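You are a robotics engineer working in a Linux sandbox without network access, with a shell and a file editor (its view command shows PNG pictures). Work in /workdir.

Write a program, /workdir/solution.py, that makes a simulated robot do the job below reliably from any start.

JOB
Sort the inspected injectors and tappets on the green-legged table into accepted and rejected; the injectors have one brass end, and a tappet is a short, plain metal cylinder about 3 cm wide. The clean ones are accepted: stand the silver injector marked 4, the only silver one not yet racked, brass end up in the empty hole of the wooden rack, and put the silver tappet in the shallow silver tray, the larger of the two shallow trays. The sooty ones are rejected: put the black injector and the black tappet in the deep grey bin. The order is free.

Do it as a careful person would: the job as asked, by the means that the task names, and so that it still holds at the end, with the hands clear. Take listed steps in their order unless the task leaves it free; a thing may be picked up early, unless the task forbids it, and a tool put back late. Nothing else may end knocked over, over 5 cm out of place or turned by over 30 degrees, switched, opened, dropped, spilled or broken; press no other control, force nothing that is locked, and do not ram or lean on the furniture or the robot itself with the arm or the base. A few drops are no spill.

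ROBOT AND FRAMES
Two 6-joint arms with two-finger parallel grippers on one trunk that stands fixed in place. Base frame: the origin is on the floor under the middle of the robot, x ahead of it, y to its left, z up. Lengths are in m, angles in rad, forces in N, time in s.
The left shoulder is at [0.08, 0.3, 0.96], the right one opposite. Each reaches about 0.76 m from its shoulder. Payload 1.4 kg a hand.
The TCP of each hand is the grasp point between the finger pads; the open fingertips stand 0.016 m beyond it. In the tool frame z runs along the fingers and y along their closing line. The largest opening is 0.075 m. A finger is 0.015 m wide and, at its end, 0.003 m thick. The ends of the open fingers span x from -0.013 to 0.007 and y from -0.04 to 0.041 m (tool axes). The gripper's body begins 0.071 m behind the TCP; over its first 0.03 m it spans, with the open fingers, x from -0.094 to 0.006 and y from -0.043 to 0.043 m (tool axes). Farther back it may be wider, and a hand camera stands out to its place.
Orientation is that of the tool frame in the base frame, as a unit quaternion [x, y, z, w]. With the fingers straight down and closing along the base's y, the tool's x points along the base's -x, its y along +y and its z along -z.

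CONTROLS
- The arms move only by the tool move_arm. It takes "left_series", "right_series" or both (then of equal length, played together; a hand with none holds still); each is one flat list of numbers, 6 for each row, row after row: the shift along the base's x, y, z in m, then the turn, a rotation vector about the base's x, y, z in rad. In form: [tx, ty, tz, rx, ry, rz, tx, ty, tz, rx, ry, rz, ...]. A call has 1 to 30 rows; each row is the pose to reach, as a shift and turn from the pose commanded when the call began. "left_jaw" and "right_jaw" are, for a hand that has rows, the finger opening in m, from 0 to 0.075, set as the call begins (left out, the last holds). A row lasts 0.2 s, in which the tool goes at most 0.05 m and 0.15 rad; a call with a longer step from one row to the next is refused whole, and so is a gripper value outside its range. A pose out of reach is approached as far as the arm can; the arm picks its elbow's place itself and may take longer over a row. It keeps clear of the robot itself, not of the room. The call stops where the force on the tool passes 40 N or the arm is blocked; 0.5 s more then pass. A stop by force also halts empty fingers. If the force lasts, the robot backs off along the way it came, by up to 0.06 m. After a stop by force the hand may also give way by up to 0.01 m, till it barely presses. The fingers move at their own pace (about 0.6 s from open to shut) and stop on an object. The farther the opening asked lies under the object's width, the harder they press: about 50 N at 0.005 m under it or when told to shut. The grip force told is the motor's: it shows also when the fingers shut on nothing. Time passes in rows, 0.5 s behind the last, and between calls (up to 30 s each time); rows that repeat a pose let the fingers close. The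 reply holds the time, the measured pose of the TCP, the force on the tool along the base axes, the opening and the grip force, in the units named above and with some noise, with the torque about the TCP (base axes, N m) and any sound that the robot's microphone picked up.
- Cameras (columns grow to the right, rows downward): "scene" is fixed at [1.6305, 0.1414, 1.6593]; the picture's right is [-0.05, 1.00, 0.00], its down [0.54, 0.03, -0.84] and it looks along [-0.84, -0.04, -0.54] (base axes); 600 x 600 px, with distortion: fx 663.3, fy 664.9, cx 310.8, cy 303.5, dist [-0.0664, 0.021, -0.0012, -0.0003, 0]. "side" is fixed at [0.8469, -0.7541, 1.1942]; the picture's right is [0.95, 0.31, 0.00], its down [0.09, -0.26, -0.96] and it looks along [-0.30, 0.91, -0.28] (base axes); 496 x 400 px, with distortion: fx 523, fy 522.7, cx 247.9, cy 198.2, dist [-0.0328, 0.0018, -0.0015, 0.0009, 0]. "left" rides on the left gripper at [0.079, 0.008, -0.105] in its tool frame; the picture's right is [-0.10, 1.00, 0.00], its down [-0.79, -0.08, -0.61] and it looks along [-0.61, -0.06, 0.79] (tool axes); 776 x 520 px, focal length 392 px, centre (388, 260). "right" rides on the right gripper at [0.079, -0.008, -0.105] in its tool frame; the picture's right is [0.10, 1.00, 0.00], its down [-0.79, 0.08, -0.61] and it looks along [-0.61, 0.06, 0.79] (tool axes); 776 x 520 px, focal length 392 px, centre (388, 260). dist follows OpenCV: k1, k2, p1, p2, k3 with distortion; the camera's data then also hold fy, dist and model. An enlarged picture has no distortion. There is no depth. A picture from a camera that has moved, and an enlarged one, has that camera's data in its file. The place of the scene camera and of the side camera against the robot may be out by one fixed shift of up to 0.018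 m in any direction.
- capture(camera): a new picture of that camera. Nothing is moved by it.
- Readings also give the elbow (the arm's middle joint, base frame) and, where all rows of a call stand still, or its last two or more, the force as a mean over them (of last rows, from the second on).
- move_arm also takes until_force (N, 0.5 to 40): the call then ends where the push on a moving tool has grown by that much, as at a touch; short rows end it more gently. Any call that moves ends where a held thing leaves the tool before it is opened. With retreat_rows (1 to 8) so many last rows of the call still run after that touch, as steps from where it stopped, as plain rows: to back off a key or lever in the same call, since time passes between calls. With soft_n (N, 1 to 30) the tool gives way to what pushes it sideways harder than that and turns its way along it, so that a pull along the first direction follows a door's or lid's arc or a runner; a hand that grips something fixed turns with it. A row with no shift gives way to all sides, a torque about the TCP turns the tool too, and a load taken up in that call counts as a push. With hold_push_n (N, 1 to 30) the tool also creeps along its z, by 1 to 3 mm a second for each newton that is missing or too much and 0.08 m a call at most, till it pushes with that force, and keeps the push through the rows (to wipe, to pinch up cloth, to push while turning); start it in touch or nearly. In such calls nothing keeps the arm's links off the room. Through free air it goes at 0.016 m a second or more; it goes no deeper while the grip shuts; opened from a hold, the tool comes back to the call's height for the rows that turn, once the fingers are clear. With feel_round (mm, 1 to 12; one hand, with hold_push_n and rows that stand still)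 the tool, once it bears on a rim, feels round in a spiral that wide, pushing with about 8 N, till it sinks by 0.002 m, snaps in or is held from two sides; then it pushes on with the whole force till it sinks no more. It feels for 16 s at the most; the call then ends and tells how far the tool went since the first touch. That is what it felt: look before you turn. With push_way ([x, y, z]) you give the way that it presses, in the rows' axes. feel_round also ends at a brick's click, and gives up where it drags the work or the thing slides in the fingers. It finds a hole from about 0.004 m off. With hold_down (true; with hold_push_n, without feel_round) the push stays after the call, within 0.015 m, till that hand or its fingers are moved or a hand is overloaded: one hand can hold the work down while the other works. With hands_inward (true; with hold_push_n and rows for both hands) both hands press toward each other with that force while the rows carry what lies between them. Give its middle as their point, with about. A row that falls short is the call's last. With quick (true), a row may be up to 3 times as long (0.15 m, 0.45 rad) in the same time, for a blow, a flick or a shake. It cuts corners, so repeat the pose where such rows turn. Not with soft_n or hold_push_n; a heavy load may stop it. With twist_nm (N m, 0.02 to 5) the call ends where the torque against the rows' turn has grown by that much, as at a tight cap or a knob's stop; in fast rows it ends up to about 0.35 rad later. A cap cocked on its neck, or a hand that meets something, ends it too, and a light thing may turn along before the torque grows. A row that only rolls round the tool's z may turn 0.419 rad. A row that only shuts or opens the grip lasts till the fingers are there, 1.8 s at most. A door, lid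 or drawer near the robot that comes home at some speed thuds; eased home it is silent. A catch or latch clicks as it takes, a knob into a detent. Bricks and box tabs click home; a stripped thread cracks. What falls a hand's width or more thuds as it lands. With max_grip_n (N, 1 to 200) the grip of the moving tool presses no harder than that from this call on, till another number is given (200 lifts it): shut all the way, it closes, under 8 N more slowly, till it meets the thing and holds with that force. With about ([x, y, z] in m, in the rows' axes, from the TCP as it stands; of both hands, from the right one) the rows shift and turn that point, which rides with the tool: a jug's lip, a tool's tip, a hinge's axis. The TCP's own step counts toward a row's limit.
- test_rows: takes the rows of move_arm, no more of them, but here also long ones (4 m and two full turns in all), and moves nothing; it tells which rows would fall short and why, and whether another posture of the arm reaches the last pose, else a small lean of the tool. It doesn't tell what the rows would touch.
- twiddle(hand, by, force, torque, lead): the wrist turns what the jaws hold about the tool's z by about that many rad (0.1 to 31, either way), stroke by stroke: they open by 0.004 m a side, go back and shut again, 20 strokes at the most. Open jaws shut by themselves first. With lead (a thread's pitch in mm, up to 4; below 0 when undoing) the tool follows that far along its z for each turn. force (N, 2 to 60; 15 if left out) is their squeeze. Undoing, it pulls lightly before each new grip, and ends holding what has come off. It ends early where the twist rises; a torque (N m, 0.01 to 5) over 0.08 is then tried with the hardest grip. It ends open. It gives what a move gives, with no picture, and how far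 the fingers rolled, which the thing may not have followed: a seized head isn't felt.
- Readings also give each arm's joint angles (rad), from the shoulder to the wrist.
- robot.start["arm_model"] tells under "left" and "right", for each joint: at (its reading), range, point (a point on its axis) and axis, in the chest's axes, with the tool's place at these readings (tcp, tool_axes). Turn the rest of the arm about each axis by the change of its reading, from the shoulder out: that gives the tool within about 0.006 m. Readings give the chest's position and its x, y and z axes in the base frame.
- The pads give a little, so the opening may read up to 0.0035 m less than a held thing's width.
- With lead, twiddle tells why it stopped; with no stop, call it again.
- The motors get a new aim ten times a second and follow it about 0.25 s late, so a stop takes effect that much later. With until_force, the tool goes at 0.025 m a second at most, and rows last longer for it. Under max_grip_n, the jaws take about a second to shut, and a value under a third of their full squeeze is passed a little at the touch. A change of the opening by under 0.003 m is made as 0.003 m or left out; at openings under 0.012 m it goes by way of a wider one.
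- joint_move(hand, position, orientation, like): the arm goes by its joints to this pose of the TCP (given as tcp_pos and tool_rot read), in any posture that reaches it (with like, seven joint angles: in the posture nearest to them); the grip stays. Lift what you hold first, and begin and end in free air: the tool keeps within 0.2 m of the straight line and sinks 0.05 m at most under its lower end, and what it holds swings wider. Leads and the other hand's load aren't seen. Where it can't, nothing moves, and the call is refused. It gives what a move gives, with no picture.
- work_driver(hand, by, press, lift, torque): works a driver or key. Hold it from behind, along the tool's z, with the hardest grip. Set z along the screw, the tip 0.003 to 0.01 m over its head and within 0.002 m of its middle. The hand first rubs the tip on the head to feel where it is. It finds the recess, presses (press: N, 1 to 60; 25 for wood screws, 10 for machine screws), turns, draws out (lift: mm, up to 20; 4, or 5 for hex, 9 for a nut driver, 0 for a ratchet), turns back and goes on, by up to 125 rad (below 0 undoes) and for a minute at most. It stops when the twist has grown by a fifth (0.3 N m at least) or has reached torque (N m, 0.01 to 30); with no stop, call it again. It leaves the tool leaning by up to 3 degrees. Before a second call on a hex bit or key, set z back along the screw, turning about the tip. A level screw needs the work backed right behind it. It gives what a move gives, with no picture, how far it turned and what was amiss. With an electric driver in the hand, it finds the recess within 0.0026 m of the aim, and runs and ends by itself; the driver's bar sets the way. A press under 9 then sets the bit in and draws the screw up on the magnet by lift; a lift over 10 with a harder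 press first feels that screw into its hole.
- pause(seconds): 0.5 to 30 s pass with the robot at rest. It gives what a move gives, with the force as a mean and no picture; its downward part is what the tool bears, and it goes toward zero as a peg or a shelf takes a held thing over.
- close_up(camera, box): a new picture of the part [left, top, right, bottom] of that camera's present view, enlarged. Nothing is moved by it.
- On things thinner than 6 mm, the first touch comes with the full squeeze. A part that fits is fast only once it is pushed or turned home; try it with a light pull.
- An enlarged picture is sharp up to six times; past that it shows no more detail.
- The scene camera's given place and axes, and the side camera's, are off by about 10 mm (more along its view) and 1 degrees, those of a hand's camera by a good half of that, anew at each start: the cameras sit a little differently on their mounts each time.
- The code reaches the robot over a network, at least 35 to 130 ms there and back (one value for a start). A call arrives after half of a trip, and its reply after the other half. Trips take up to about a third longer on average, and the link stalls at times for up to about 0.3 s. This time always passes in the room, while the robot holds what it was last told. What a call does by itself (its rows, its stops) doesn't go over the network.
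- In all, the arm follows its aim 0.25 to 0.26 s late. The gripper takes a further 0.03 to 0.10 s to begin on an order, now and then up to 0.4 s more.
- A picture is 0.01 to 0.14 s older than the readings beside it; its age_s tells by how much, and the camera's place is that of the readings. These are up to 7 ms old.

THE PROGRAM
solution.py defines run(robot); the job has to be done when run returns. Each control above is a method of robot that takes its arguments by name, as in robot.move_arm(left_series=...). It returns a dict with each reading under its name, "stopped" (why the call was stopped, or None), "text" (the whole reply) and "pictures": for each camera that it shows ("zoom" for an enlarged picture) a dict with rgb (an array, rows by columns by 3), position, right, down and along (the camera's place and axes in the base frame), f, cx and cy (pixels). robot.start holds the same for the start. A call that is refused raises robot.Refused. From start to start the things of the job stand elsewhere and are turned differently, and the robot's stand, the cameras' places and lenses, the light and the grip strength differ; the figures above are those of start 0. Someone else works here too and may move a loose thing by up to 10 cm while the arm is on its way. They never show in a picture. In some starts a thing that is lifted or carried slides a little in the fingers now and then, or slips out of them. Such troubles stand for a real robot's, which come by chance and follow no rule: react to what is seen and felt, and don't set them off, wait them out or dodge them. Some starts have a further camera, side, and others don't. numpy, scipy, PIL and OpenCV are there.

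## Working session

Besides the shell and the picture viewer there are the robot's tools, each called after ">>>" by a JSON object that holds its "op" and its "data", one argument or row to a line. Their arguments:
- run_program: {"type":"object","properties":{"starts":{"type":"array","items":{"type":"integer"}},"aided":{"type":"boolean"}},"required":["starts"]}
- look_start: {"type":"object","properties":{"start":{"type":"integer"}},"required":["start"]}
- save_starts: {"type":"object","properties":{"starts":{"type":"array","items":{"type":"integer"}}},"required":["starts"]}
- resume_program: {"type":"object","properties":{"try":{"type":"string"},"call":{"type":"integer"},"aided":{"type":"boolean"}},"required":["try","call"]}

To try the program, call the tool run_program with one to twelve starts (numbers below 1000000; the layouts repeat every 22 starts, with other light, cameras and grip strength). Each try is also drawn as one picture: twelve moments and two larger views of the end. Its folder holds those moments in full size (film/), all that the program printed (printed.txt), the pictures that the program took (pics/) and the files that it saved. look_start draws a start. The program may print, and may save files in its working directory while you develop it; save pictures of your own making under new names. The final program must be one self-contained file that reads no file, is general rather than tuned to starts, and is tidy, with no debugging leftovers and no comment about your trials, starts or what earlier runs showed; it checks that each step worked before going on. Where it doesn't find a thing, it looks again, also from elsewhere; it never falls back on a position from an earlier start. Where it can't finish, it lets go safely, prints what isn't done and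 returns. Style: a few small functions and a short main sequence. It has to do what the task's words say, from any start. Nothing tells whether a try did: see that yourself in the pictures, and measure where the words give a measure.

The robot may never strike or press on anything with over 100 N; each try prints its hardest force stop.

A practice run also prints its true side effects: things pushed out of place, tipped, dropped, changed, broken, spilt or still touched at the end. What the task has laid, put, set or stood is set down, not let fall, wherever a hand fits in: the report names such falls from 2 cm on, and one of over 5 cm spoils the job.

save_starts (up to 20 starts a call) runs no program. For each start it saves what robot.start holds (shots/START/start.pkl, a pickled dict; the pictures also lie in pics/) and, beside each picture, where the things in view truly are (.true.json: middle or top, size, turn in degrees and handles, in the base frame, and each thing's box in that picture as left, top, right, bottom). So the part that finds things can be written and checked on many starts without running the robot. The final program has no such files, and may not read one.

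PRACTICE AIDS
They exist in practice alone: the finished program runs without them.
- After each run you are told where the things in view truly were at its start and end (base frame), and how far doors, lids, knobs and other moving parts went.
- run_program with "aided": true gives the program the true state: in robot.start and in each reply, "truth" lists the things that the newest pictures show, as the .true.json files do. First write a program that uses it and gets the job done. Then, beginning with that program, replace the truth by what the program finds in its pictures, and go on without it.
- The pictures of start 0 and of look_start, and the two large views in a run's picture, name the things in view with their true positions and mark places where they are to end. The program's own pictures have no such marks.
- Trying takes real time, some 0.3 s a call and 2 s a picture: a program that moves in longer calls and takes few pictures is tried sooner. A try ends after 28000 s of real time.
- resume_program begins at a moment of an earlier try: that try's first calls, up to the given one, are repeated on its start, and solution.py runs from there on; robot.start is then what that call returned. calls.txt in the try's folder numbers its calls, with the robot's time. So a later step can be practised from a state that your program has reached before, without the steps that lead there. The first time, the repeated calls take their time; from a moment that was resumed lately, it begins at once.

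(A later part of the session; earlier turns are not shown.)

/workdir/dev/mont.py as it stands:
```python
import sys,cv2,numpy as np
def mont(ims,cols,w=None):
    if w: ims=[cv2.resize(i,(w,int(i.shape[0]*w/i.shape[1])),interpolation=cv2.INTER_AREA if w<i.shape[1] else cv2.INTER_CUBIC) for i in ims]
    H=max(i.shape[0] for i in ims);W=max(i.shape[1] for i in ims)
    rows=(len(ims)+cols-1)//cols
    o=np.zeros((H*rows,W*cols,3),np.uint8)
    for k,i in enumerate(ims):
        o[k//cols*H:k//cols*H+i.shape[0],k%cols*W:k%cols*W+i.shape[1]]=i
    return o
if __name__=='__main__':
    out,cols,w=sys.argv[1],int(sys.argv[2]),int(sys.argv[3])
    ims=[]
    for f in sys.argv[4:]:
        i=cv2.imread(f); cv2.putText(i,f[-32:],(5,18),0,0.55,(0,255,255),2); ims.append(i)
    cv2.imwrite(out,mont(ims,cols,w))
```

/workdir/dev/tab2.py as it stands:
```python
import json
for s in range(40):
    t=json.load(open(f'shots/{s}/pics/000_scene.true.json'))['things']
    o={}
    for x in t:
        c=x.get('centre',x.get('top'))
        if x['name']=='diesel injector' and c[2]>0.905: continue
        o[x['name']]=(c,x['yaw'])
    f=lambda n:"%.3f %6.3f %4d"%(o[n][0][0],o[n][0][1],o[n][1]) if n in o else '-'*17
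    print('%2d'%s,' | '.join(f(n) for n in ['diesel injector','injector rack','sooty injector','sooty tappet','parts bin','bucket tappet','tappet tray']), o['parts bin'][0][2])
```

```bash
cd /workdir; ls; ls src dev; cat src/a_shapes.py
```

```text
dev
out
pics
runs
shots
solution.py
src
start0
dev:
a1.py
a2.py
base.py
kin.py
lib.py
mont.py
shapefit.py
t1.py
t2.py
t3.py
t4.py
tab.py
tab2.py
v1.py
v2.py

src:
a_shapes.py
b_vision.py
import cv2
import numpy as np
from scipy.spatial.transform import Rotation

TABLE_Z = 0.85
UP = np.array([0.0, 0.0, 1.0])


# ---------------------------------------------------------------- geometry

def turn(vector):
    return Rotation.from_rotvec(vector).as_matrix()


def turn_vector(matrix):
    return Rotation.from_matrix(matrix).as_rotvec()


def unit(v):
    return v / (np.linalg.norm(v, axis=-1, keepdims=True) + 1e-12)


def pose(position=(0, 0, 0), rotation=np.eye(3)):
    """4 x 4 pose, or a stack of them."""
    position, rotation = np.asarray(position, float), np.asarray(rotation)
    out = np.zeros(np.broadcast_shapes(position.shape[:-1], rotation.shape[:-2]) + (4, 4))
    out[..., :3, :3], out[..., :3, 3], out[..., 3, 3] = rotation, position, 1
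    return out


def apply(frame, points):
    return points @ np.swapaxes(frame[..., :3, :3], -1, -2) + frame[..., None, :3, 3]


def nudged(frame, step):
    """The frame shifted by step[:3] and turned about its own origin by step[3:]."""
    return pose(frame[:3, 3] + step[:3], turn(step[3:]) @ frame[:3, :3])


def step_between(a, b):
    return np.r_[b[:3, 3] - a[:3, 3], turn_vector(b[:3, :3] @ a[:3, :3].T)]


# ---------------------------------------------------------------- shapes

class Solid:
    """A convex body between two rings of corners (mm), with its faces and edges."""

    def __init__(self, ring0, ring1, colour, drawn=True):
        a, b = np.array(ring0) / 1000, np.array(ring1) / 1000
        a2, b2, n = np.roll(a, -1, 0), np.roll(b, -1, 0), len(a)
        self.corners, self.colour = np.r_[a, b], colour
        self.centre = self.corners.mean(0)
        on_face = np.r_[a, a[:1], b[:1]]
        normals = unit(np.r_[np.cross(a2 - a, b - a), [np.cross(r[1] - r[0], r[2] - r[0]) for r in (a, b)]])
        self.normals = normals * np.sign(((on_face - self.centre) * normals).sum(1))[:, None]
        self.offsets = (self.normals * on_face).sum(1)
        k = np.arange(n)
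        self.edges = np.stack([np.r_[a, b, a], np.r_[a2, b2, b]], 1)
        self.faces = np.stack([np.r_[k, k, k], np.r_[[n] * n, [n + 1] * n, (k - 1) % n]], 1)
        self.sharp = self.normals[self.faces].prod(1).sum(1) < 0.7
        self.drawn = drawn

    def seen_edges(self, eye):
        front = (self.normals @ eye > self.offsets)[self.faces].sum(1)
        return self.edges[self.drawn & ((front == 1) | (front == 2) & self.sharp)]

    def hides(self, eye, points):
        a = self.normals @ eye - self.offsets + 4e-4
        b = points @ self.normals.T - self.offsets + 4e-4
        t = a / (a - b + 1e-12)
        enter = np.where(a > 0, np.where(b < 0, t, 2), 0).max(1)
        return enter < np.where((a <= 0) & (b > 0), t, 1).min(1)


def rod(radius, z0, z1, colour, x=0, sides=20, drawn=True):
    a = np.arange(sides) * 2 * np.pi / sides
    rings = [np.c_[x + radius * np.cos(a), radius * np.sin(a), np.full(sides, z)] for z in (z0, z1)]
    return Solid(*rings, colour, drawn)


def oblong(xs, ys, z):
    return [(xs[i], ys[j], z) for i, j in ((0, 0), (1, 0), (1, 1), (0, 1))]


def box(xs, ys, zs, colour):
    return Solid(oblong(xs, ys, zs[0]), oblong(xs, ys, zs[1]), colour)


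def open_box(x, y, height, wall, floor, colour):
    return [box((-x, x), (-y, y), (0, floor), colour),
            box((-x, wall - x), (-y, y), (0, height), colour), box((x - wall, x), (-y, y), (0, height), colour),
            box((-x, x), (-y, wall - y), (0, height), colour), box((-x, x), (y - wall, y), (0, height), colour)]


def injector(colour, x=0, z=0):
    return [rod(4.25, z, z + 25, "dark", x), rod(10.25, z + 25, z + 60, colour, x),
            rod(14.8, z + 60, z + 78, colour, x), rod(7, z + 78, z + 105, "brass", x)]


def rack():
    solids = [box((-100, 100), (-30, 30), (0, 6), "wood"), rod(12.5, 49, 50.5, "wood", 72)]
    solids += [rod(21, 6, 50, "wood", x) for x in (-72, -24, 24, 72)]
    return solids + [s for x in (-72, -24, 24) for s in injector("steel", x, 6)]


def fingers(opening):
    h = opening * 500
    return [Solid(oblong((-8, 2), (s * h, s * (h + 3)), 16), oblong((-62, 8), (s * h, s * (h + 22)), -58), "dark")
            for s in (-1, 1)]


SHAPES = {
    "rack": rack(),
    "bin": open_box(80, 100, 70, 3, 6, "grey"),
    "tray": open_box(110, 75, 22, 2, 2, "steel"),
    "silver injector": injector("steel"),
    "black injector": injector("dark"),
    "silver tappet": [rod(15.5, 0, 24.5, "steel")],
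    "black tappet": [rod(15.5, 0, 24.5, "dark")],
}
```

```bash
cd /workdir; cat src/b_vision.py; cat dev/lib.py; cat dev/base.py
```

```text
# ---------------------------------------------------------------- pictures

class View:
    """A picture with its pinhole camera; frame is the best guess of the camera's pose."""

    def __init__(self, picture):
        axes = np.array([picture["right"], picture["down"], picture["along"]]).T
        self.told = pose(picture["position"], Rotation.from_matrix(axes).as_matrix())
        self.frame = self.told.copy()
        self.f, self.middle = picture["f"], np.array([picture["cx"], picture["cy"]]) - 0.5
        self.rgb = cv2.GaussianBlur(picture["rgb"].astype(np.float32), (0, 0), 0.8)
        r, g, b = np.moveaxis(np.log(self.rgb + 20), 2, 0)
        self.tones = np.dstack([(r + g + b) / 3, 2 * (r - b), 2 * (r - g)])
        self.size = np.array(r.shape[::-1])
        self.fingers = []

    def project(self, points):
        local = (points - self.frame[:3, 3]) @ self.frame[:3, :3]
        return local[..., :2] / np.maximum(local[..., 2:], 0.01) * self.f + self.middle

    def inside(self, pixels, margin=3):
        return ((pixels > margin) & (pixels < self.size - 1 - margin)).all(-1)


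def sample(image, pixels):
    return cv2.remap(image, pixels.astype(np.float32), None, cv2.INTER_LINEAR, borderMode=cv2.BORDER_REPLICATE)


def unhidden(view, points, bodies):
    """Which points lie in the picture with none of the (solids, pose) bodies before them."""
    seen = view.inside(view.project(points))
    for solids, frame in bodies:
        back = np.linalg.inv(frame)
        eye, local = apply(back, view.frame[None, :3, 3])[0], apply(back, points)
        for solid in solids:
            seen[seen] = ~solid.hides(eye, local[seen])
    return seen


def edge_points(view, solids, frame, spacing=4.0):
    """Points along the edges that face the camera, and the edges' normals in the picture."""
    eye = apply(np.linalg.inv(frame), view.frame[None, :3, 3])[0]
    edges = apply(frame, np.concatenate([s.seen_edges(eye) for s in solids]))
    ends = view.project(edges)
    along = ends[:, 1] - ends[:, 0]
    total = np.r_[0, np.cumsum(np.minimum(np.linalg.norm(along, axis=1), 600) + 1e-6)]
    where = np.interp(np.arange(spacing / 2, total[-1], spacing), total, np.arange(len(total)))
    k = where.astype(int)
    points = edges[k, 0] + (where - k)[:, None] * (edges[k, 1] - edges[k, 0])
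    return points, unit(along[k])[:, ::-1] * [1, -1]


def find_edges(view, pixels, normals, reach):
    """For each pixel: how far along its normal the nearest clear edge lies, and its weight."""
    steps = np.arange(-reach - 1, reach + 1.01, 0.5)
    lines = pixels[:, None] + steps[:, None] * normals[:, None]
    side = 1.2 * normals[:, None, ::-1] * [1, -1]
    tones = sum(sample(view.tones, lines + k * side) for k in (-1, 0, 1)) / 3
    slope = np.linalg.norm(tones[:, 2:] - tones[:, :-2], axis=2)
    left, mid, right, steps = slope[:, :-2], slope[:, 1:-1], slope[:, 2:], steps[2:-2]
    clear = np.where((mid > left) & (mid >= right), mid / (mid + 0.06), 0)
    pick = np.arange(len(pixels)), (clear * np.exp(-(steps / reach) ** 2)).argmax(1)
    fine = 0.25 * (right - left)[pick] / np.maximum((2 * mid - left - right)[pick], 1e-6)
    return steps[pick[1]] + np.clip(fine, -0.25, 0.25), clear[pick] ** 2


def fit(view, bodies, slack, camera_slack, reaches=(10, 6, 4, 3, 2)):
    """Move the camera and the bodies, each within its slack (6 spreads), onto the picture's edges."""
    frames = [view.frame] + [frame for _, frame in bodies]
    starts, spread = list(frames), np.concatenate([camera_slack, *slack]) + 1e-7
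    for reach in reaches:
        now = [(solids, frame) for (solids, _), frame in zip(bodies, frames[1:])]
        found = [edge_points(view, *body) for body in now]
        owner = np.repeat(np.arange(len(now)), [len(p) for p, _ in found])
        points, normals = (np.concatenate(x) for x in zip(*found))
        seen = unhidden(view, points, now + view.fingers)
        points, normals, owner = points[seen], normals[seen], owner[seen]
        if len(points) < 8:
            return frames[1:], np.zeros(len(bodies)), np.zeros(len(bodies))
        pixels = view.project(points)
        miss, weight = find_edges(view, pixels, normals, reach)
        pull = np.stack([((view.project(points + 1e-5 * e) - pixels) * normals).sum(1) for e in np.eye(3)], 1) / 1e-5
        jac = np.hstack([np.c_[pull, np.cross(points - frame[:3, 3], pull)]
                         * ((owner == k - 1)[:, None] if k else -1) for k, frame in enumerate(frames)]) * spread
        gone = np.concatenate([step_between(a, b) for a, b in zip(starts, frames)]) / spread
        step = np.zeros(len(spread))
        for width in (reach, reach / 2, reach / 3, reach / 4):
            w = weight / (1 + ((miss - jac @ step) / width) ** 2) ** 2 / (1 + reach / 2)
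            step = np.linalg.solve((jac.T * w) @ jac + np.eye(len(step)), (jac.T * w) @ miss - gone)
        frames = [nudged(frame, s) for frame, s in zip(frames, (step * spread).reshape(-1, 6))]
        view.frame = frames[0]
    count = np.bincount(owner, minlength=len(bodies))
    match = np.bincount(owner, (abs(miss - jac @ step) < 1.3) * np.sqrt(weight), len(bodies))
    return frames[1:], match / np.maximum(count, 1), count


def edge_maps(view):
    """For each of 8 directions, how clear an edge of that direction is at or near each pixel."""
    dx, dy = (cv2.Sobel(view.tones, -1, *k, scale=1 / 8) for k in ((1, 0), (0, 1)))
    xx, xy, yy = (dx * dx).sum(2), (dx * dy).sum(2), (dy * dy).sum(2)
    slope, angle = np.sqrt(xx + yy), np.arctan2(2 * xy, xx - yy)
    clear = slope ** 2 / (slope ** 2 + 0.045 ** 2)
    maps = [clear * np.maximum(np.cos(angle - k * np.pi / 4), 0) ** 2 for k in range(8)]
    return np.array([cv2.GaussianBlur(m, (0, 0), 1.3) for m in maps])


def edge_scores(view, maps, body, shifts):
    """How well the body's edges meet the picture's, for each shift of the body."""
    points, normals = edge_points(view, *body)
    seen = unhidden(view, points, [body])
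    points, normals = points[seen], normals[seen]
    way = np.round(np.arctan2(normals[:, 1], normals[:, 0]) * 8 / np.pi).astype(int) % 8
    u, v = np.moveaxis(np.clip(view.project(points + shifts[:, None]).round(), 0, view.size - 1).astype(int), 2, 0)
    return maps[way, v, u].mean(1)


def grid(*axes):
    return np.stack(np.meshgrid(*axes, indexing="ij"), -1).reshape(-1, len(axes))
import sys,pickle,glob,json,time,os
sys.path.insert(0,'/workdir/dev')
from mont import mont
for _f in sorted(glob.glob('/workdir/src/[a-y]_*.py')): exec(compile(open(_f).read(),_f,'exec'))
np.set_printoptions(linewidth=200,suppress=True,precision=1)
NAMES={'diesel injector':'silver injector','sooty injector':'black injector','bucket tappet':'silver tappet','sooty tappet':'black tappet','parts bin':'bin','tappet tray':'tray','injector rack':'rack'}
def truth_poses(*lists):
    o={}
    for L in lists:
      for t in L or []:
        if t['name']=='injector rack fourth hole' and 'rack' not in o: o['rack']=pose([t['top'][0],t['top'][1]+.072,.85],turn([0,0,-np.pi/2]))
        if t['name'] not in NAMES or (t['name']=='diesel injector' and t['centre'][2]>0.905): continue
        n=NAMES[t['name']];c=np.array(t['centre']);y=np.radians(t['yaw'])
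        if n=='black injector':
            R=turn([0,0,y])@turn([0,np.radians(90-5),0]); o[n]=pose(np.r_[c[:2],.8628]-R[:,2]*.0525,R)
        else: o[n]=pose([c[0],c[1],.85],turn([0,0,y]))
    return o
def draw(view,bodies,scale=1,col=(0,0,255),im=None):
    if im is None: im=cv2.resize(np.ascontiguousarray((255*(view.rgb[:,:,::-1]/255)**.7).astype(np.uint8)),None,fx=scale,fy=scale,interpolation=cv2.INTER_CUBIC)
    for b in bodies:
        p,_=edge_points(view,*b,spacing=4/scale); p=p[unhidden(view,p,bodies+view.fingers)]
        for u in (view.project(p)+.5)*scale-.5: cv2.circle(im,(int(round(u[0])),int(round(u[1]))),0 if scale>1 else 1,col,-1)
    return im
import numpy as np, pickle
from scipy.spatial.transform import Rotation as Rot
def rot(v): return Rot.from_rotvec(v).as_matrix()
def rv(R): return Rot.from_matrix(R).as_rotvec()
DOWN=np.diag([-1.,1,-1])
def tool(yaw,pitch,roll=0):
    yaw,pitch,roll=np.radians([yaw,pitch,roll])
    return rot([0,0,yaw])@rot([0,-pitch,0])@DOWN@rot([0,0,roll])
JI=[0,1,3,4,5,6]
class Kin:
    def __init__(s,m,chest=(0,0,.96)):
        k=JI
        s.at=np.array(m['at'])[k]; s.rng=np.array(m['range'])[k]; s.pt=np.array(m['point'])[k]+chest; s.ax=np.array(m['axis'])[k]
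        s.ax/=np.linalg.norm(s.ax,axis=1)[:,None]
        s.tcp=np.array(m['tcp'])+chest; s.R=Rot.from_matrix(np.array(m['tool_axes']).T).as_matrix()
    def fk(s,q):
        R=np.eye(3);t=np.zeros(3);A=[];P=[]
        for a,p,d in zip(s.ax,s.pt,q-s.at):
            A.append(R@a);P.append(R@p+t)
            r=rot(a*d); t=t+R@(p-r@p); R=R@r
        p=R@s.tcp+t;A=np.array(A)
        return p,R@s.R,np.r_[np.cross(A,p-np.array(P)).T,A.T]
    def ik(s,p,R,q=None,m=0.0):
        q=s.at.copy() if q is None else q.copy()
        W=np.array([1,1,1,.3,.3,.3])
        for i in range(60):
            pp,RR,J=s.fk(q)
            e=np.r_[p-pp,rv(R@RR.T)]*W
            if np.linalg.norm(e)<1e-5: return q
            J=J*W[:,None]
            dq=np.linalg.solve(J.T@J+1e-5*np.eye(6),J.T@e)
            q=np.clip(q+dq*min(1,0.4/abs(dq).max()),s.rng[:,0]+m,s.rng[:,1]-m)
        return None
LOG=[];MOV=[]
class Arm:
    def __init__(s,robot,side):
        s.robot=robot;s.side=side;s.read(robot.start);s.K=Kin(robot.start['arm_model'][side])
        s.cp,s.cR=s.p.copy(),s.R.copy()
    def read(s,r):
        s.r=r;s.p=np.array(r[s.side+'_tcp_pos']);s.R=Rot.from_quat(r[s.side+'_tool_rot']).as_matrix();s.q=np.array(r[s.side+'_joint angles'])[JI]
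    def cmd(s,p,R,n=None,tag='',**kw):
        d=np.r_[p-s.cp,rv(R@s.cR.T)]
        n=n or int(min(30,max(2,np.ceil(max(np.linalg.norm(d[:3])/0.025,np.linalg.norm(d[3:])/0.085)))))
        t=np.arange(1,n+1)/n; t=0.5-0.5*np.cos(np.pi*t)
        r=s.robot.move_arm(**{s.side+'_series':np.outer(t,d).ravel().tolist()},**kw)
        s.read(r); s.cp,s.cR=np.array(p),R
        MOV.append(dict(side=s.side,tag=tag,cp=s.cp,cR=R,r={k:v for k,v in r.items() if k not in('pictures','text')}))
    def go(s,p,R,**kw): s.cmd(s.cp+p-s.p,R@s.R.T@s.cR,**kw)
    def snap(s,tag,truth=None):
        r=s.robot.capture(camera=s.side)
        LOG.append(dict(tag=tag,side=s.side,pic=r['pictures'][s.side],p=s.p,R=s.R,q=s.q,w=s.r[s.side+'_gripper_width'],truth=s.robot.start.get('truth'),now=r.get('truth')))
def zoom_on(robot,cam,X,half):
    p=robot.start['pictures'][cam]
    d=X-p['position'];z=d@p['along'];uv=np.array([p['cx']+p['f']*(d@p['right'])/z,p['cy']+p['f']*(d@p['down'])/z]);h=half*p['f']/z
    return robot.close_up(camera=cam,box=[int(max(0,uv[0]-h)),int(max(0,uv[1]-h)),int(uv[0]+h),int(uv[1]+h)])['pictures']['zoom']
```

View /workdir/start0/pics/000_scene.png

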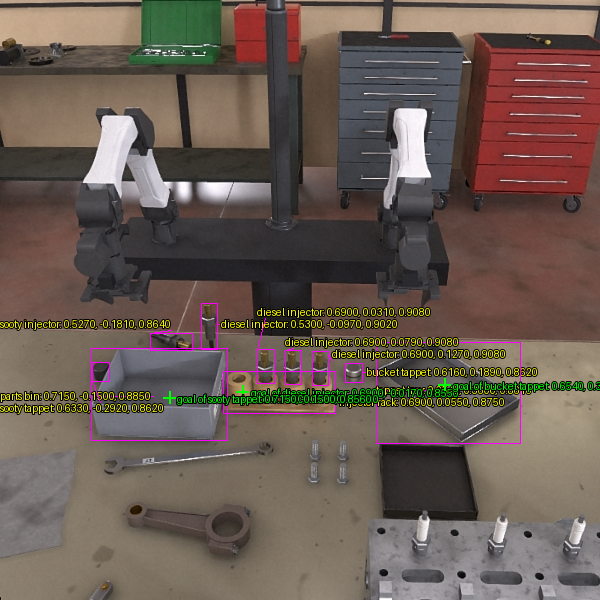

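```bash
cd /workdir; cat solution.py; cat dev/t4.py; cat dev/t3.py; python dev/tab2.py
```

```text
import numpy as np, pickle
from scipy.spatial.transform import Rotation as Rot
def rot(v): return Rot.from_rotvec(v).as_matrix()
def rv(R): return Rot.from_matrix(R).as_rotvec()
DOWN=np.diag([-1.,1,-1])
def tool(yaw,pitch,roll=0):
    yaw,pitch,roll=np.radians([yaw,pitch,roll])
    return rot([0,0,yaw])@rot([0,-pitch,0])@DOWN@rot([0,0,roll])
JI=[0,1,3,4,5,6]
class Kin:
    def __init__(s,m,chest=(0,0,.96)):
        k=JI
        s.at=np.array(m['at'])[k]; s.rng=np.array(m['range'])[k]; s.pt=np.array(m['point'])[k]+chest; s.ax=np.array(m['axis'])[k]
        s.ax/=np.linalg.norm(s.ax,axis=1)[:,None]
        s.tcp=np.array(m['tcp'])+chest; s.R=Rot.from_matrix(np.array(m['tool_axes']).T).as_matrix()
    def fk(s,q):
        R=np.eye(3);t=np.zeros(3);A=[];P=[]
        for a,p,d in zip(s.ax,s.pt,q-s.at):
            A.append(R@a);P.append(R@p+t)
            r=rot(a*d); t=t+R@(p-r@p); R=R@r
        p=R@s.tcp+t;A=np.array(A)
        return p,R@s.R,np.r_[np.cross(A,p-np.array(P)).T,A.T]
    def ik(s,p,R,q=None,m=0.0):
        q=s.at.copy() if q is None else q.copy()
        W=np.array([1,1,1,.3,.3,.3])
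        for i in range(60):
            pp,RR,J=s.fk(q)
            e=np.r_[p-pp,rv(R@RR.T)]*W
            if np.linalg.norm(e)<1e-5: return q
            J=J*W[:,None]
            dq=np.linalg.solve(J.T@J+1e-5*np.eye(6),J.T@e)
            q=np.clip(q+dq*min(1,0.4/abs(dq).max()),s.rng[:,0]+m,s.rng[:,1]-m)
        return None
LOG=[];MOV=[]
class Arm:
    def __init__(s,robot,side):
        s.robot=robot;s.side=side;s.read(robot.start);s.K=Kin(robot.start['arm_model'][side])
        s.cp,s.cR=s.p.copy(),s.R.copy()
    def read(s,r):
        s.r=r;s.p=np.array(r[s.side+'_tcp_pos']);s.R=Rot.from_quat(r[s.side+'_tool_rot']).as_matrix();s.q=np.array(r[s.side+'_joint angles'])[JI]
    def cmd(s,p,R,n=None,tag='',**kw):
        d=np.r_[p-s.cp,rv(R@s.cR.T)]
        n=n or int(min(30,max(2,np.ceil(max(np.linalg.norm(d[:3])/0.025,np.linalg.norm(d[3:])/0.085)))))
        t=np.arange(1,n+1)/n; t=0.5-0.5*np.cos(np.pi*t)
        r=s.robot.move_arm(**{s.side+'_series':np.outer(t,d).ravel().tolist()},**kw)
        s.read(r); s.cp,s.cR=np.array(p),R
        MOV.append(dict(side=s.side,tag=tag,cp=s.cp,cR=R,r={k:v for k,v in r.items() if k not in('pictures','text')}))
    def go(s,p,R,**kw): s.cmd(s.cp+p-s.p,R@s.R.T@s.cR,**kw)
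    def snap(s,tag,truth=None):
        r=s.robot.capture(camera=s.side)
        LOG.append(dict(tag=tag,side=s.side,pic=r['pictures'][s.side],p=s.p,R=s.R,q=s.q,w=s.r[s.side+'_gripper_width'],truth=s.robot.start.get('truth'),now=r.get('truth')))
def zoom_on(robot,cam,X,half):
    p=robot.start['pictures'][cam]
    d=X-p['position'];z=d@p['along'];uv=np.array([p['cx']+p['f']*(d@p['right'])/z,p['cy']+p['f']*(d@p['down'])/z]);h=half*p['f']/z
    return robot.close_up(camera=cam,box=[int(max(0,uv[0]-h)),int(max(0,uv[1]-h)),int(uv[0]+h),int(uv[1]+h)])['pictures']['zoom']
def run(robot):
    truth=robot.start['truth']
    T={t['name']:np.array(t.get('centre',t.get('top'))) for t in truth if not(t['name']=='diesel injector' and t['centre'][2]>0.905)}
    L,Rr=Arm(robot,'left'),Arm(robot,'right')
    def at(a,p,R,tag):
        a.go(np.array(p),R);a.go(np.array(p),R);a.snap(tag)
    for a,sg in((L,1),(Rr,-1)):
        a.go(a.p+[-0.03,0,0.1],a.R)
        at(a,[0.43,sg*0.21,1.09],tool(0,26),'survey')
    for t in LOG[-1]['now']+LOG[-2]['now']:
        if not(t['name']=='diesel injector' and t['centre'][2]>0.905): T[t['name']]=np.array(t.get('centre',t.get('top')))
    def az(p,sg): return np.degrees(np.arctan2(p[1]-sg*.3,p[0]-.06))
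    a=L;c=T['bucket tappet'];R=tool(az(c,1),38)
    at(a,c-0.11*R[:,2],R,'tappet')
    at(a,c-0.05*R[:,2],R,'tappet')
    a.go(a.p+[0,0,.08],tool(az(c,1),42))
    c=T['tappet tray'];R=tool(az(c,1),42)
    at(a,c-0.2*R[:,2],R,'tray')
    a.go(np.array([0.42,0.3,1.09]),tool(0,26))
    a=Rr;c=T['sooty tappet'];R=tool(az(c,-1),38)
    at(a,c-0.11*R[:,2],R,'tappet')
    at(a,c-0.05*R[:,2],R,'tappet')
    a.go(a.p+[-0.04,0,.17],tool(az(c,-1),42))
    at(a,[0.54,-0.22,1.06],tool(8,40),'bin')
    c=T['injector rack fourth hole'];R=tool(az(c,-1),50)
    at(a,c+[0,0,0.09]-0.17*R[:,2],R,'rack')
    c=T['diesel injector']+[0,0,0.017];R=tool(az(c,-1),63)
    a.go(c-0.13*R[:,2]+[0,0,.09],R)
    at(a,c-0.13*R[:,2],R,'injector')
    at(a,c-0.06*R[:,2],R,'injector')
    pickle.dump((LOG,MOV,robot.start['arm_model']),open('log.pkl','wb'))
from shapefit import *
exec(open('dev/t3.py').read().split("def inj(")[0].split("from shapefit import *")[1])
pickle.dump([(dict(position=v.told[:3,3],right=v.told[:3,0],down=v.told[:3,1],along=v.told[:3,2],f=v.f,cx=388,cy=260,rgb=v.rgb.astype(np.uint8)),v.frame,v.fingers[0][1],T,tag) for v,T,tag in V],open('out/fitted.pkl','wb'))
for tagset in (('survey',),('tappet','bin','tray')):
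  acc={}
  for v,T,tag in V:
    if tag not in tagset: continue
    B=[(SHAPES[n],T[n]) for n in T]+v.fingers
    g=grid(np.arange(.54,.8,.01),np.arange(-.5,.5,.01),[.85]); g=g[unhidden(v,g,B)]
    if len(g)<50: continue
    tt=sample(v.tones,v.project(g)[None])[0]; ref=np.median(tt,0)
    acc.setdefault('table',[]).append(tt-ref); acc.setdefault('REF',[]).append(ref[None])
    for n in T:
        for s in SHAPES[n]:
            m=len(s.corners)//2;a,b=s.corners[:m],s.corners[m:]
            for kind,p in (('side',np.concatenate([(a+np.roll(a,-1,0))/2*t+(b+np.roll(b,-1,0))/2*(1-t) for t in(.3,.7)])),('cap',np.r_[b*.5+b.mean(0)*.5])):
                p=apply(T[n],p);p=p[unhidden(v,p,B)]
                if len(p): acc.setdefault(f'{n} {s.colour} {kind}',[]).append(sample(v.tones,v.project(p)[None])[0]-ref)
  print(tagset)
  for k in sorted(acc):
    if 'cap' in k and 'inj' in k or (tagset[0]!='survey' and not any(x in k for x in('tap','table','REF','brass'))): continue
    a=np.concatenate(acc[k]);print('%-28s'%k,*[str((np.percentile(a[:,i],[5,25,50,75,95])*100).round().astype(int)) for i in range(3)])
from shapefit import *
V=[]
for s,sides in ((1,'r'),(3,'lr'),(11,'lr'),(17,'lr'),(19,'l')):
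    LOG=pickle.load(open(f'runs/006_start{s}/log.pkl','rb'))[0]
    last={};T=truth_poses(LOG[0]['truth'])
    for k,l in enumerate(LOG):
        T.update(truth_poses(l['now']))
        if l['side'][0] not in sides: continue
        v=View(l['pic']); tool=pose(l['p'],l['R']); B=[(SHAPES[n],T[n]) for n in T]; best=None
        if l['side'] in last: cands=[tool@last[l['side']]@np.linalg.inv(tool)@v.told]
        else: cands=[nudged(v.told,np.r_[0,0,0,np.radians([a,b,c])]) for a in(-2.5,2.5) for b in (-2.5,0,2.5) for c in(-2.5,2.5)]
        for c in cands:
            v.frame=c; v.fingers=[(fingers(l['w']),c@np.linalg.inv(v.told)@tool)]
            _,m,n=fit(v,B,[np.zeros(6)]*len(B),np.r_[[.01]*3,[.05]*3],(14,10,8,6,4,3,2,2))
            sc=(m*n).sum()/n.sum()
            if best is None or sc>best[0]: best=(sc,v.frame,m)
        v.frame=best[1]; true=v.frame@np.linalg.inv(v.told)@tool; last[l['side']]=np.linalg.inv(tool)@true
        v.fingers=[(fingers(l['w']),true)]
        if best[0]>.5: V.append((v,dict(T),l['tag']))
def inj(p,x=0,z=0): return [rod(p[0],z,z+p[1],'dark',x),rod(p[2],z+p[1],z+p[3],'steel',x),rod(p[4],z+p[3],z+p[5],'steel',x),rod(p[6],z+p[5],z+p[7],'brass',x)]
M={'silver injector':(inj,[4.25,25,10.25,60,14.8,78,7,105]),'black injector':(inj,[4.25,25,10.25,60,14.8,78,7,105]),
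'black tappet':(lambda p:[rod(p[0],p[2],p[1],'dark')],[15.5,24.5,0]),
'silver tappet':(lambda p:[rod(p[0],p[4],p[2],'dark'),rod(p[0]-.1,p[2],p[3],'dark'),rod(p[0],p[3],p[1],'dark')],[15.5,24.5,11,14,0]),
'bin':(lambda p:open_box(*p,'grey'),[80,100,70,3,6]),'tray':(lambda p:open_box(*p,'grey'),[110,75,22,2,2]),
'rack':(lambda p:[box((-p[0],p[0]),(-p[1],p[1]),(0,p[2]),'wood'),rod(p[3],49,p[5]+.5,'wood',72)]+[rod(p[4],p[2],p[5],'wood',x) for x in(-72,-24,24,72)]+[s for x in (-72,-24,24) for s in inj(p[6:14],x,6)],[100,30,6,12.5,21,50,4.25,25,10.25,60,14.8,78,7,105])}
for name,(make,par) in M.items():
    par=np.array(par,float)
    U=[[v,T[name],T] for v,T,tag in V if v.inside(v.project(T[name][:3,3]),-30) and np.linalg.norm(T[name][:3,3]-v.frame[:3,3])<(.36 if len(par) in(5,14) and 'tap' not in name else .3)][:24]
    for it in range(5):
        S=make(par)
        data=[(v,F,*measure(v,(S,F),v.fingers+[(SHAPES[n],T[n]) for n in T if n!=name],reach=3),T[name]) for v,F,T in U]
        U=[u for u,d in zip(U,data) if len(d[2])>20];data=[d for d in data if len(d[2])>20]
        par,Fs,rms=joint_step(make,par,data,np.r_[[.001]*3,[.06 if name=='black injector' else .004]*3],[1]*len(par))
        for x,F in zip(U,Fs): x[1]=F
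    D=np.array([step_between(T[name],F) for v,F,T in U])
    print(name,len(U),par,'%.2f'%np.median(rms),D[:,:3].mean(0)*1000,D[:,:3].std(0)*1000)
    if name=='black injector': print(np.array([[F[2,3]*1000,np.degrees(np.arcsin(F[2,2]))] for v,F,T in U]).T)
 0 0.530 -0.097   -2 | 0.690  0.055  -90 | 0.527 -0.181   61 | 0.633 -0.292 -170 | 0.715 -0.150 -180 | 0.616  0.189 -135 | 0.654  0.360 -141 0.885
 1 0.603 -0.101 -109 | 0.690  0.005  -90 | 0.538 -0.171  153 | 0.544 -0.340  -18 | 0.715 -0.200 -180 | 0.557  0.199  -14 | 0.720  0.230  -90 0.885
 2 0.590 -0.035 -163 | 0.690  0.055  -90 | 0.544 -0.268    8 | 0.597 -0.339   86 | 0.715 -0.150 -180 | 0.583  0.128  -11 | 0.660  0.367 -151 0.885
 3 0.529 -0.038  -41 | 0.690  0.055  -90 | 0.531 -0.142 -126 | 0.522 -0.342 -114 | 0.689 -0.190  172 | 0.573  0.270 -140 | 0.720  0.280  -90 0.885
 4 0.594 -0.093   -2 | 0.690  0.055  -90 | 0.521 -0.113   78 | 0.596 -0.337   -5 | 0.715 -0.150 -180 | 0.647  0.204  -99 | 0.672  0.324    8 0.885
 5 0.562 -0.137   62 | 0.690  0.005  -90 | 0.524 -0.211  174 | 0.627 -0.394 -108 | 0.715 -0.200 -180 | 0.580  0.115   15 | 0.681  0.332  -65 0.885
 6 0.599  0.009   46 | 0.690  0.105  -90 | 0.576 -0.233   -5 | 0.661 -0.277   90 | 0.715 -0.100 -180 | 0.626  0.221   90 | 0.706  0.451   84 0.885
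 7 0.504 -0.067   67 | 0.690  0.055  -90 | 0.518 -0.170  -52 | 0.576 -0.263 -158 | 0.715 -0.150 -180 | 0.508  0.268   15 | 0.693  0.324  -97 0.885
 8 0.575 -0.030   12 | 0.690  0.055  -90 | 0.517 -0.101   91 | 0.494 -0.358    1 | 0.715 -0.150 -180 | 0.555  0.280  -32 | 0.720  0.280  -90 0.885
 9 0.598 -0.022  136 | 0.690  0.055  -90 | 0.528 -0.142  -37 | 0.507 -0.338  -71 | 0.715 -0.150 -180 | 0.559  0.256 -120 | 0.720  0.280  -90 0.885
10 0.582 -0.068   55 | 0.690  0.055  -90 | 0.529 -0.162  -20 | 0.605 -0.366   16 | 0.715 -0.150 -180 | 0.590  0.296 -138 | 0.720  0.280  -90 0.885
11 0.507  0.027    1 | 0.690  0.105  -90 | 0.572 -0.080  -87 | 0.519 -0.328 -102 | 0.715 -0.100 -180 | 0.586  0.184 -110 | 0.700  0.381   78 0.885
12 0.595 -0.051   40 | 0.690  0.055  -90 | 0.547 -0.161  -75 | 0.563 -0.380  122 | 0.715 -0.150 -180 | 0.542  0.240   92 | 0.720  0.280  -90 0.885
13 0.540 -0.071   57 | 0.690  0.005  -90 | 0.557 -0.164  -69 | 0.526 -0.395  -99 | 0.715 -0.200 -180 | 0.645  0.157  -10 | 0.604  0.322   31 0.885
14 0.582 -0.031  -14 | 0.690  0.055  -90 | 0.548 -0.173  -14 | 0.610 -0.314  156 | 0.715 -0.150 -180 | 0.507  0.305  -82 | 0.720  0.280  -90 0.885
15 0.547 -0.063  -88 | 0.690  0.005  -90 | 0.537 -0.148 -131 | 0.565 -0.369   25 | 0.715 -0.200 -180 | 0.608  0.073    1 | 0.644  0.309  -97 0.885
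16 0.509 -0.044 -126 | 0.690  0.055  -90 | 0.538 -0.149  -58 | 0.559 -0.341 -176 | 0.715 -0.150 -180 | 0.605  0.180   86 | 0.661  0.375   69 0.885
17 0.597 -0.084   98 | 0.690  0.005  -90 | 0.545 -0.068   83 | 0.536 -0.388    2 | 0.715 -0.200 -180 | 0.591  0.048   -8 | 0.625  0.335 -136 0.885
18 0.550 -0.126  -44 | 0.690  0.005  -90 | 0.554 -0.183   11 | 0.599 -0.408  152 | 0.715 -0.200 -180 | 0.576  0.281  -88 | 0.720  0.230  -90 0.885
19 0.642 -0.096   47 | ----------------- | 0.592 -0.245 -169 | 0.627 -0.348  155 | 0.765 -0.200 -180 | 0.659  0.257  147 | 0.770  0.230  -90 0.885
20 0.510 -0.106  -46 | 0.690  0.055  -90 | 0.580 -0.176 -106 | 0.566 -0.336   62 | 0.715 -0.150 -180 | 0.626  0.127   83 | 0.695  0.340  -84 0.885
21 0.546 -0.073    5 | 0.690  0.005  -90 | 0.585 -0.207  -63 | 0.659 -0.401  -16 | 0.715 -0.200 -180 | 0.564  0.243 -121 | 0.720  0.230  -90 0.885
22 0.530 -0.097   -2 | 0.690  0.055  -90 | 0.527 -0.181   61 | 0.633 -0.292 -170 | 0.715 -0.150 -180 | 0.616  0.189 -135 | 0.654  0.360 -141 0.885
23 0.603 -0.101 -109 | 0.690  0.005  -90 | 0.538 -0.171  153 | 0.544 -0.340  -18 | 0.715 -0.200 -180 | 0.557  0.199  -14 | 0.720  0.230  -90 0.885
24 0.590 -0.035 -163 | 0.690  0.055  -90 | 0.544 -0.268    8 | 0.597 -0.339   86 | 0.715 -0.150 -180 | 0.583  0.128  -11 | 0.660  0.367 -151 0.885
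25 0.529 -0.038  -41 | 0.690  0.055  -90 | 0.531 -0.142 -126 | 0.522 -0.342 -114 | 0.689 -0.190  172 | 0.573  0.270 -140 | 0.720  0.280  -90 0.885
26 0.594 -0.093   -2 | 0.690  0.055  -90 | 0.521 -0.113   78 | 0.596 -0.337   -5 | 0.715 -0.150 -180 | 0.647  0.204  -99 | 0.672  0.324    8 0.885
27 0.562 -0.137   62 | 0.690  0.005  -90 | 0.524 -0.211  174 | 0.627 -0.394 -108 | 0.715 -0.200 -180 | 0.580  0.115   15 | 0.681  0.332  -65 0.885
28 0.599  0.009   46 | 0.690  0.105  -90 | 0.576 -0.233   -5 | 0.661 -0.277   90 | 0.715 -0.100 -180 | 0.626  0.221   90 | 0.706  0.451   84 0.885
29 0.504 -0.067   67 | 0.690  0.055  -90 | 0.518 -0.170  -52 | 0.576 -0.263 -158 | 0.715 -0.150 -180 | 0.508  0.268   15 | 0.693  0.324  -97 0.885
30 0.575 -0.030   12 | 0.690  0.055  -90 | 0.517 -0.101   91 | 0.494 -0.358    1 | 0.715 -0.150 -180 | 0.555  0.280  -32 | 0.720  0.280  -90 0.885
31 0.598 -0.022  136 | 0.690  0.055  -90 | 0.528 -0.142  -37 | 0.507 -0.338  -71 | 0.715 -0.150 -180 | 0.559  0.256 -120 | 0.720  0.280  -90 0.885
32 0.582 -0.068   55 | 0.690  0.055  -90 | 0.529 -0.162  -20 | 0.605 -0.366   16 | 0.715 -0.150 -180 | 0.590  0.296 -138 | 0.720  0.280  -90 0.885
33 0.507  0.027    1 | 0.690  0.105  -90 | 0.572 -0.080  -87 | 0.519 -0.328 -102 | 0.715 -0.100 -180 | 0.586  0.184 -110 | 0.700  0.381   78 0.885
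34 0.595 -0.051   40 | 0.690  0.055  -90 | 0.547 -0.161  -75 | 0.563 -0.380  122 | 0.715 -0.150 -180 | 0.542  0.240   92 | 0.720  0.280  -90 0.885
35 0.540 -0.071   57 | 0.690  0.005  -90 | 0.557 -0.164  -69 | 0.526 -0.395  -99 | 0.715 -0.200 -180 | 0.645  0.157  -10 | 0.604  0.322   31 0.885
36 0.582 -0.031  -14 | 0.690  0.055  -90 | 0.548 -0.173  -14 | 0.610 -0.314  156 | 0.715 -0.150 -180 | 0.507  0.305  -82 | 0.720  0.280  -90 0.885
37 0.547 -0.063  -88 | 0.690  0.005  -90 | 0.537 -0.148 -131 | 0.565 -0.369   25 | 0.715 -0.200 -180 | 0.608  0.073    1 | 0.644  0.309  -97 0.885
38 0.509 -0.044 -126 | 0.690  0.055  -90 | 0.538 -0.149  -58 | 0.559 -0.341 -176 | 0.715 -0.150 -180 | 0.605  0.180   86 | 0.661  0.375   69 0.885
39 0.597 -0.084   98 | 0.690  0.005  -90 | 0.545 -0.068   83 | 0.536 -0.388    2 | 0.715 -0.200 -180 | 0.591  0.048   -8 | 0.625  0.335 -136 0.885
```

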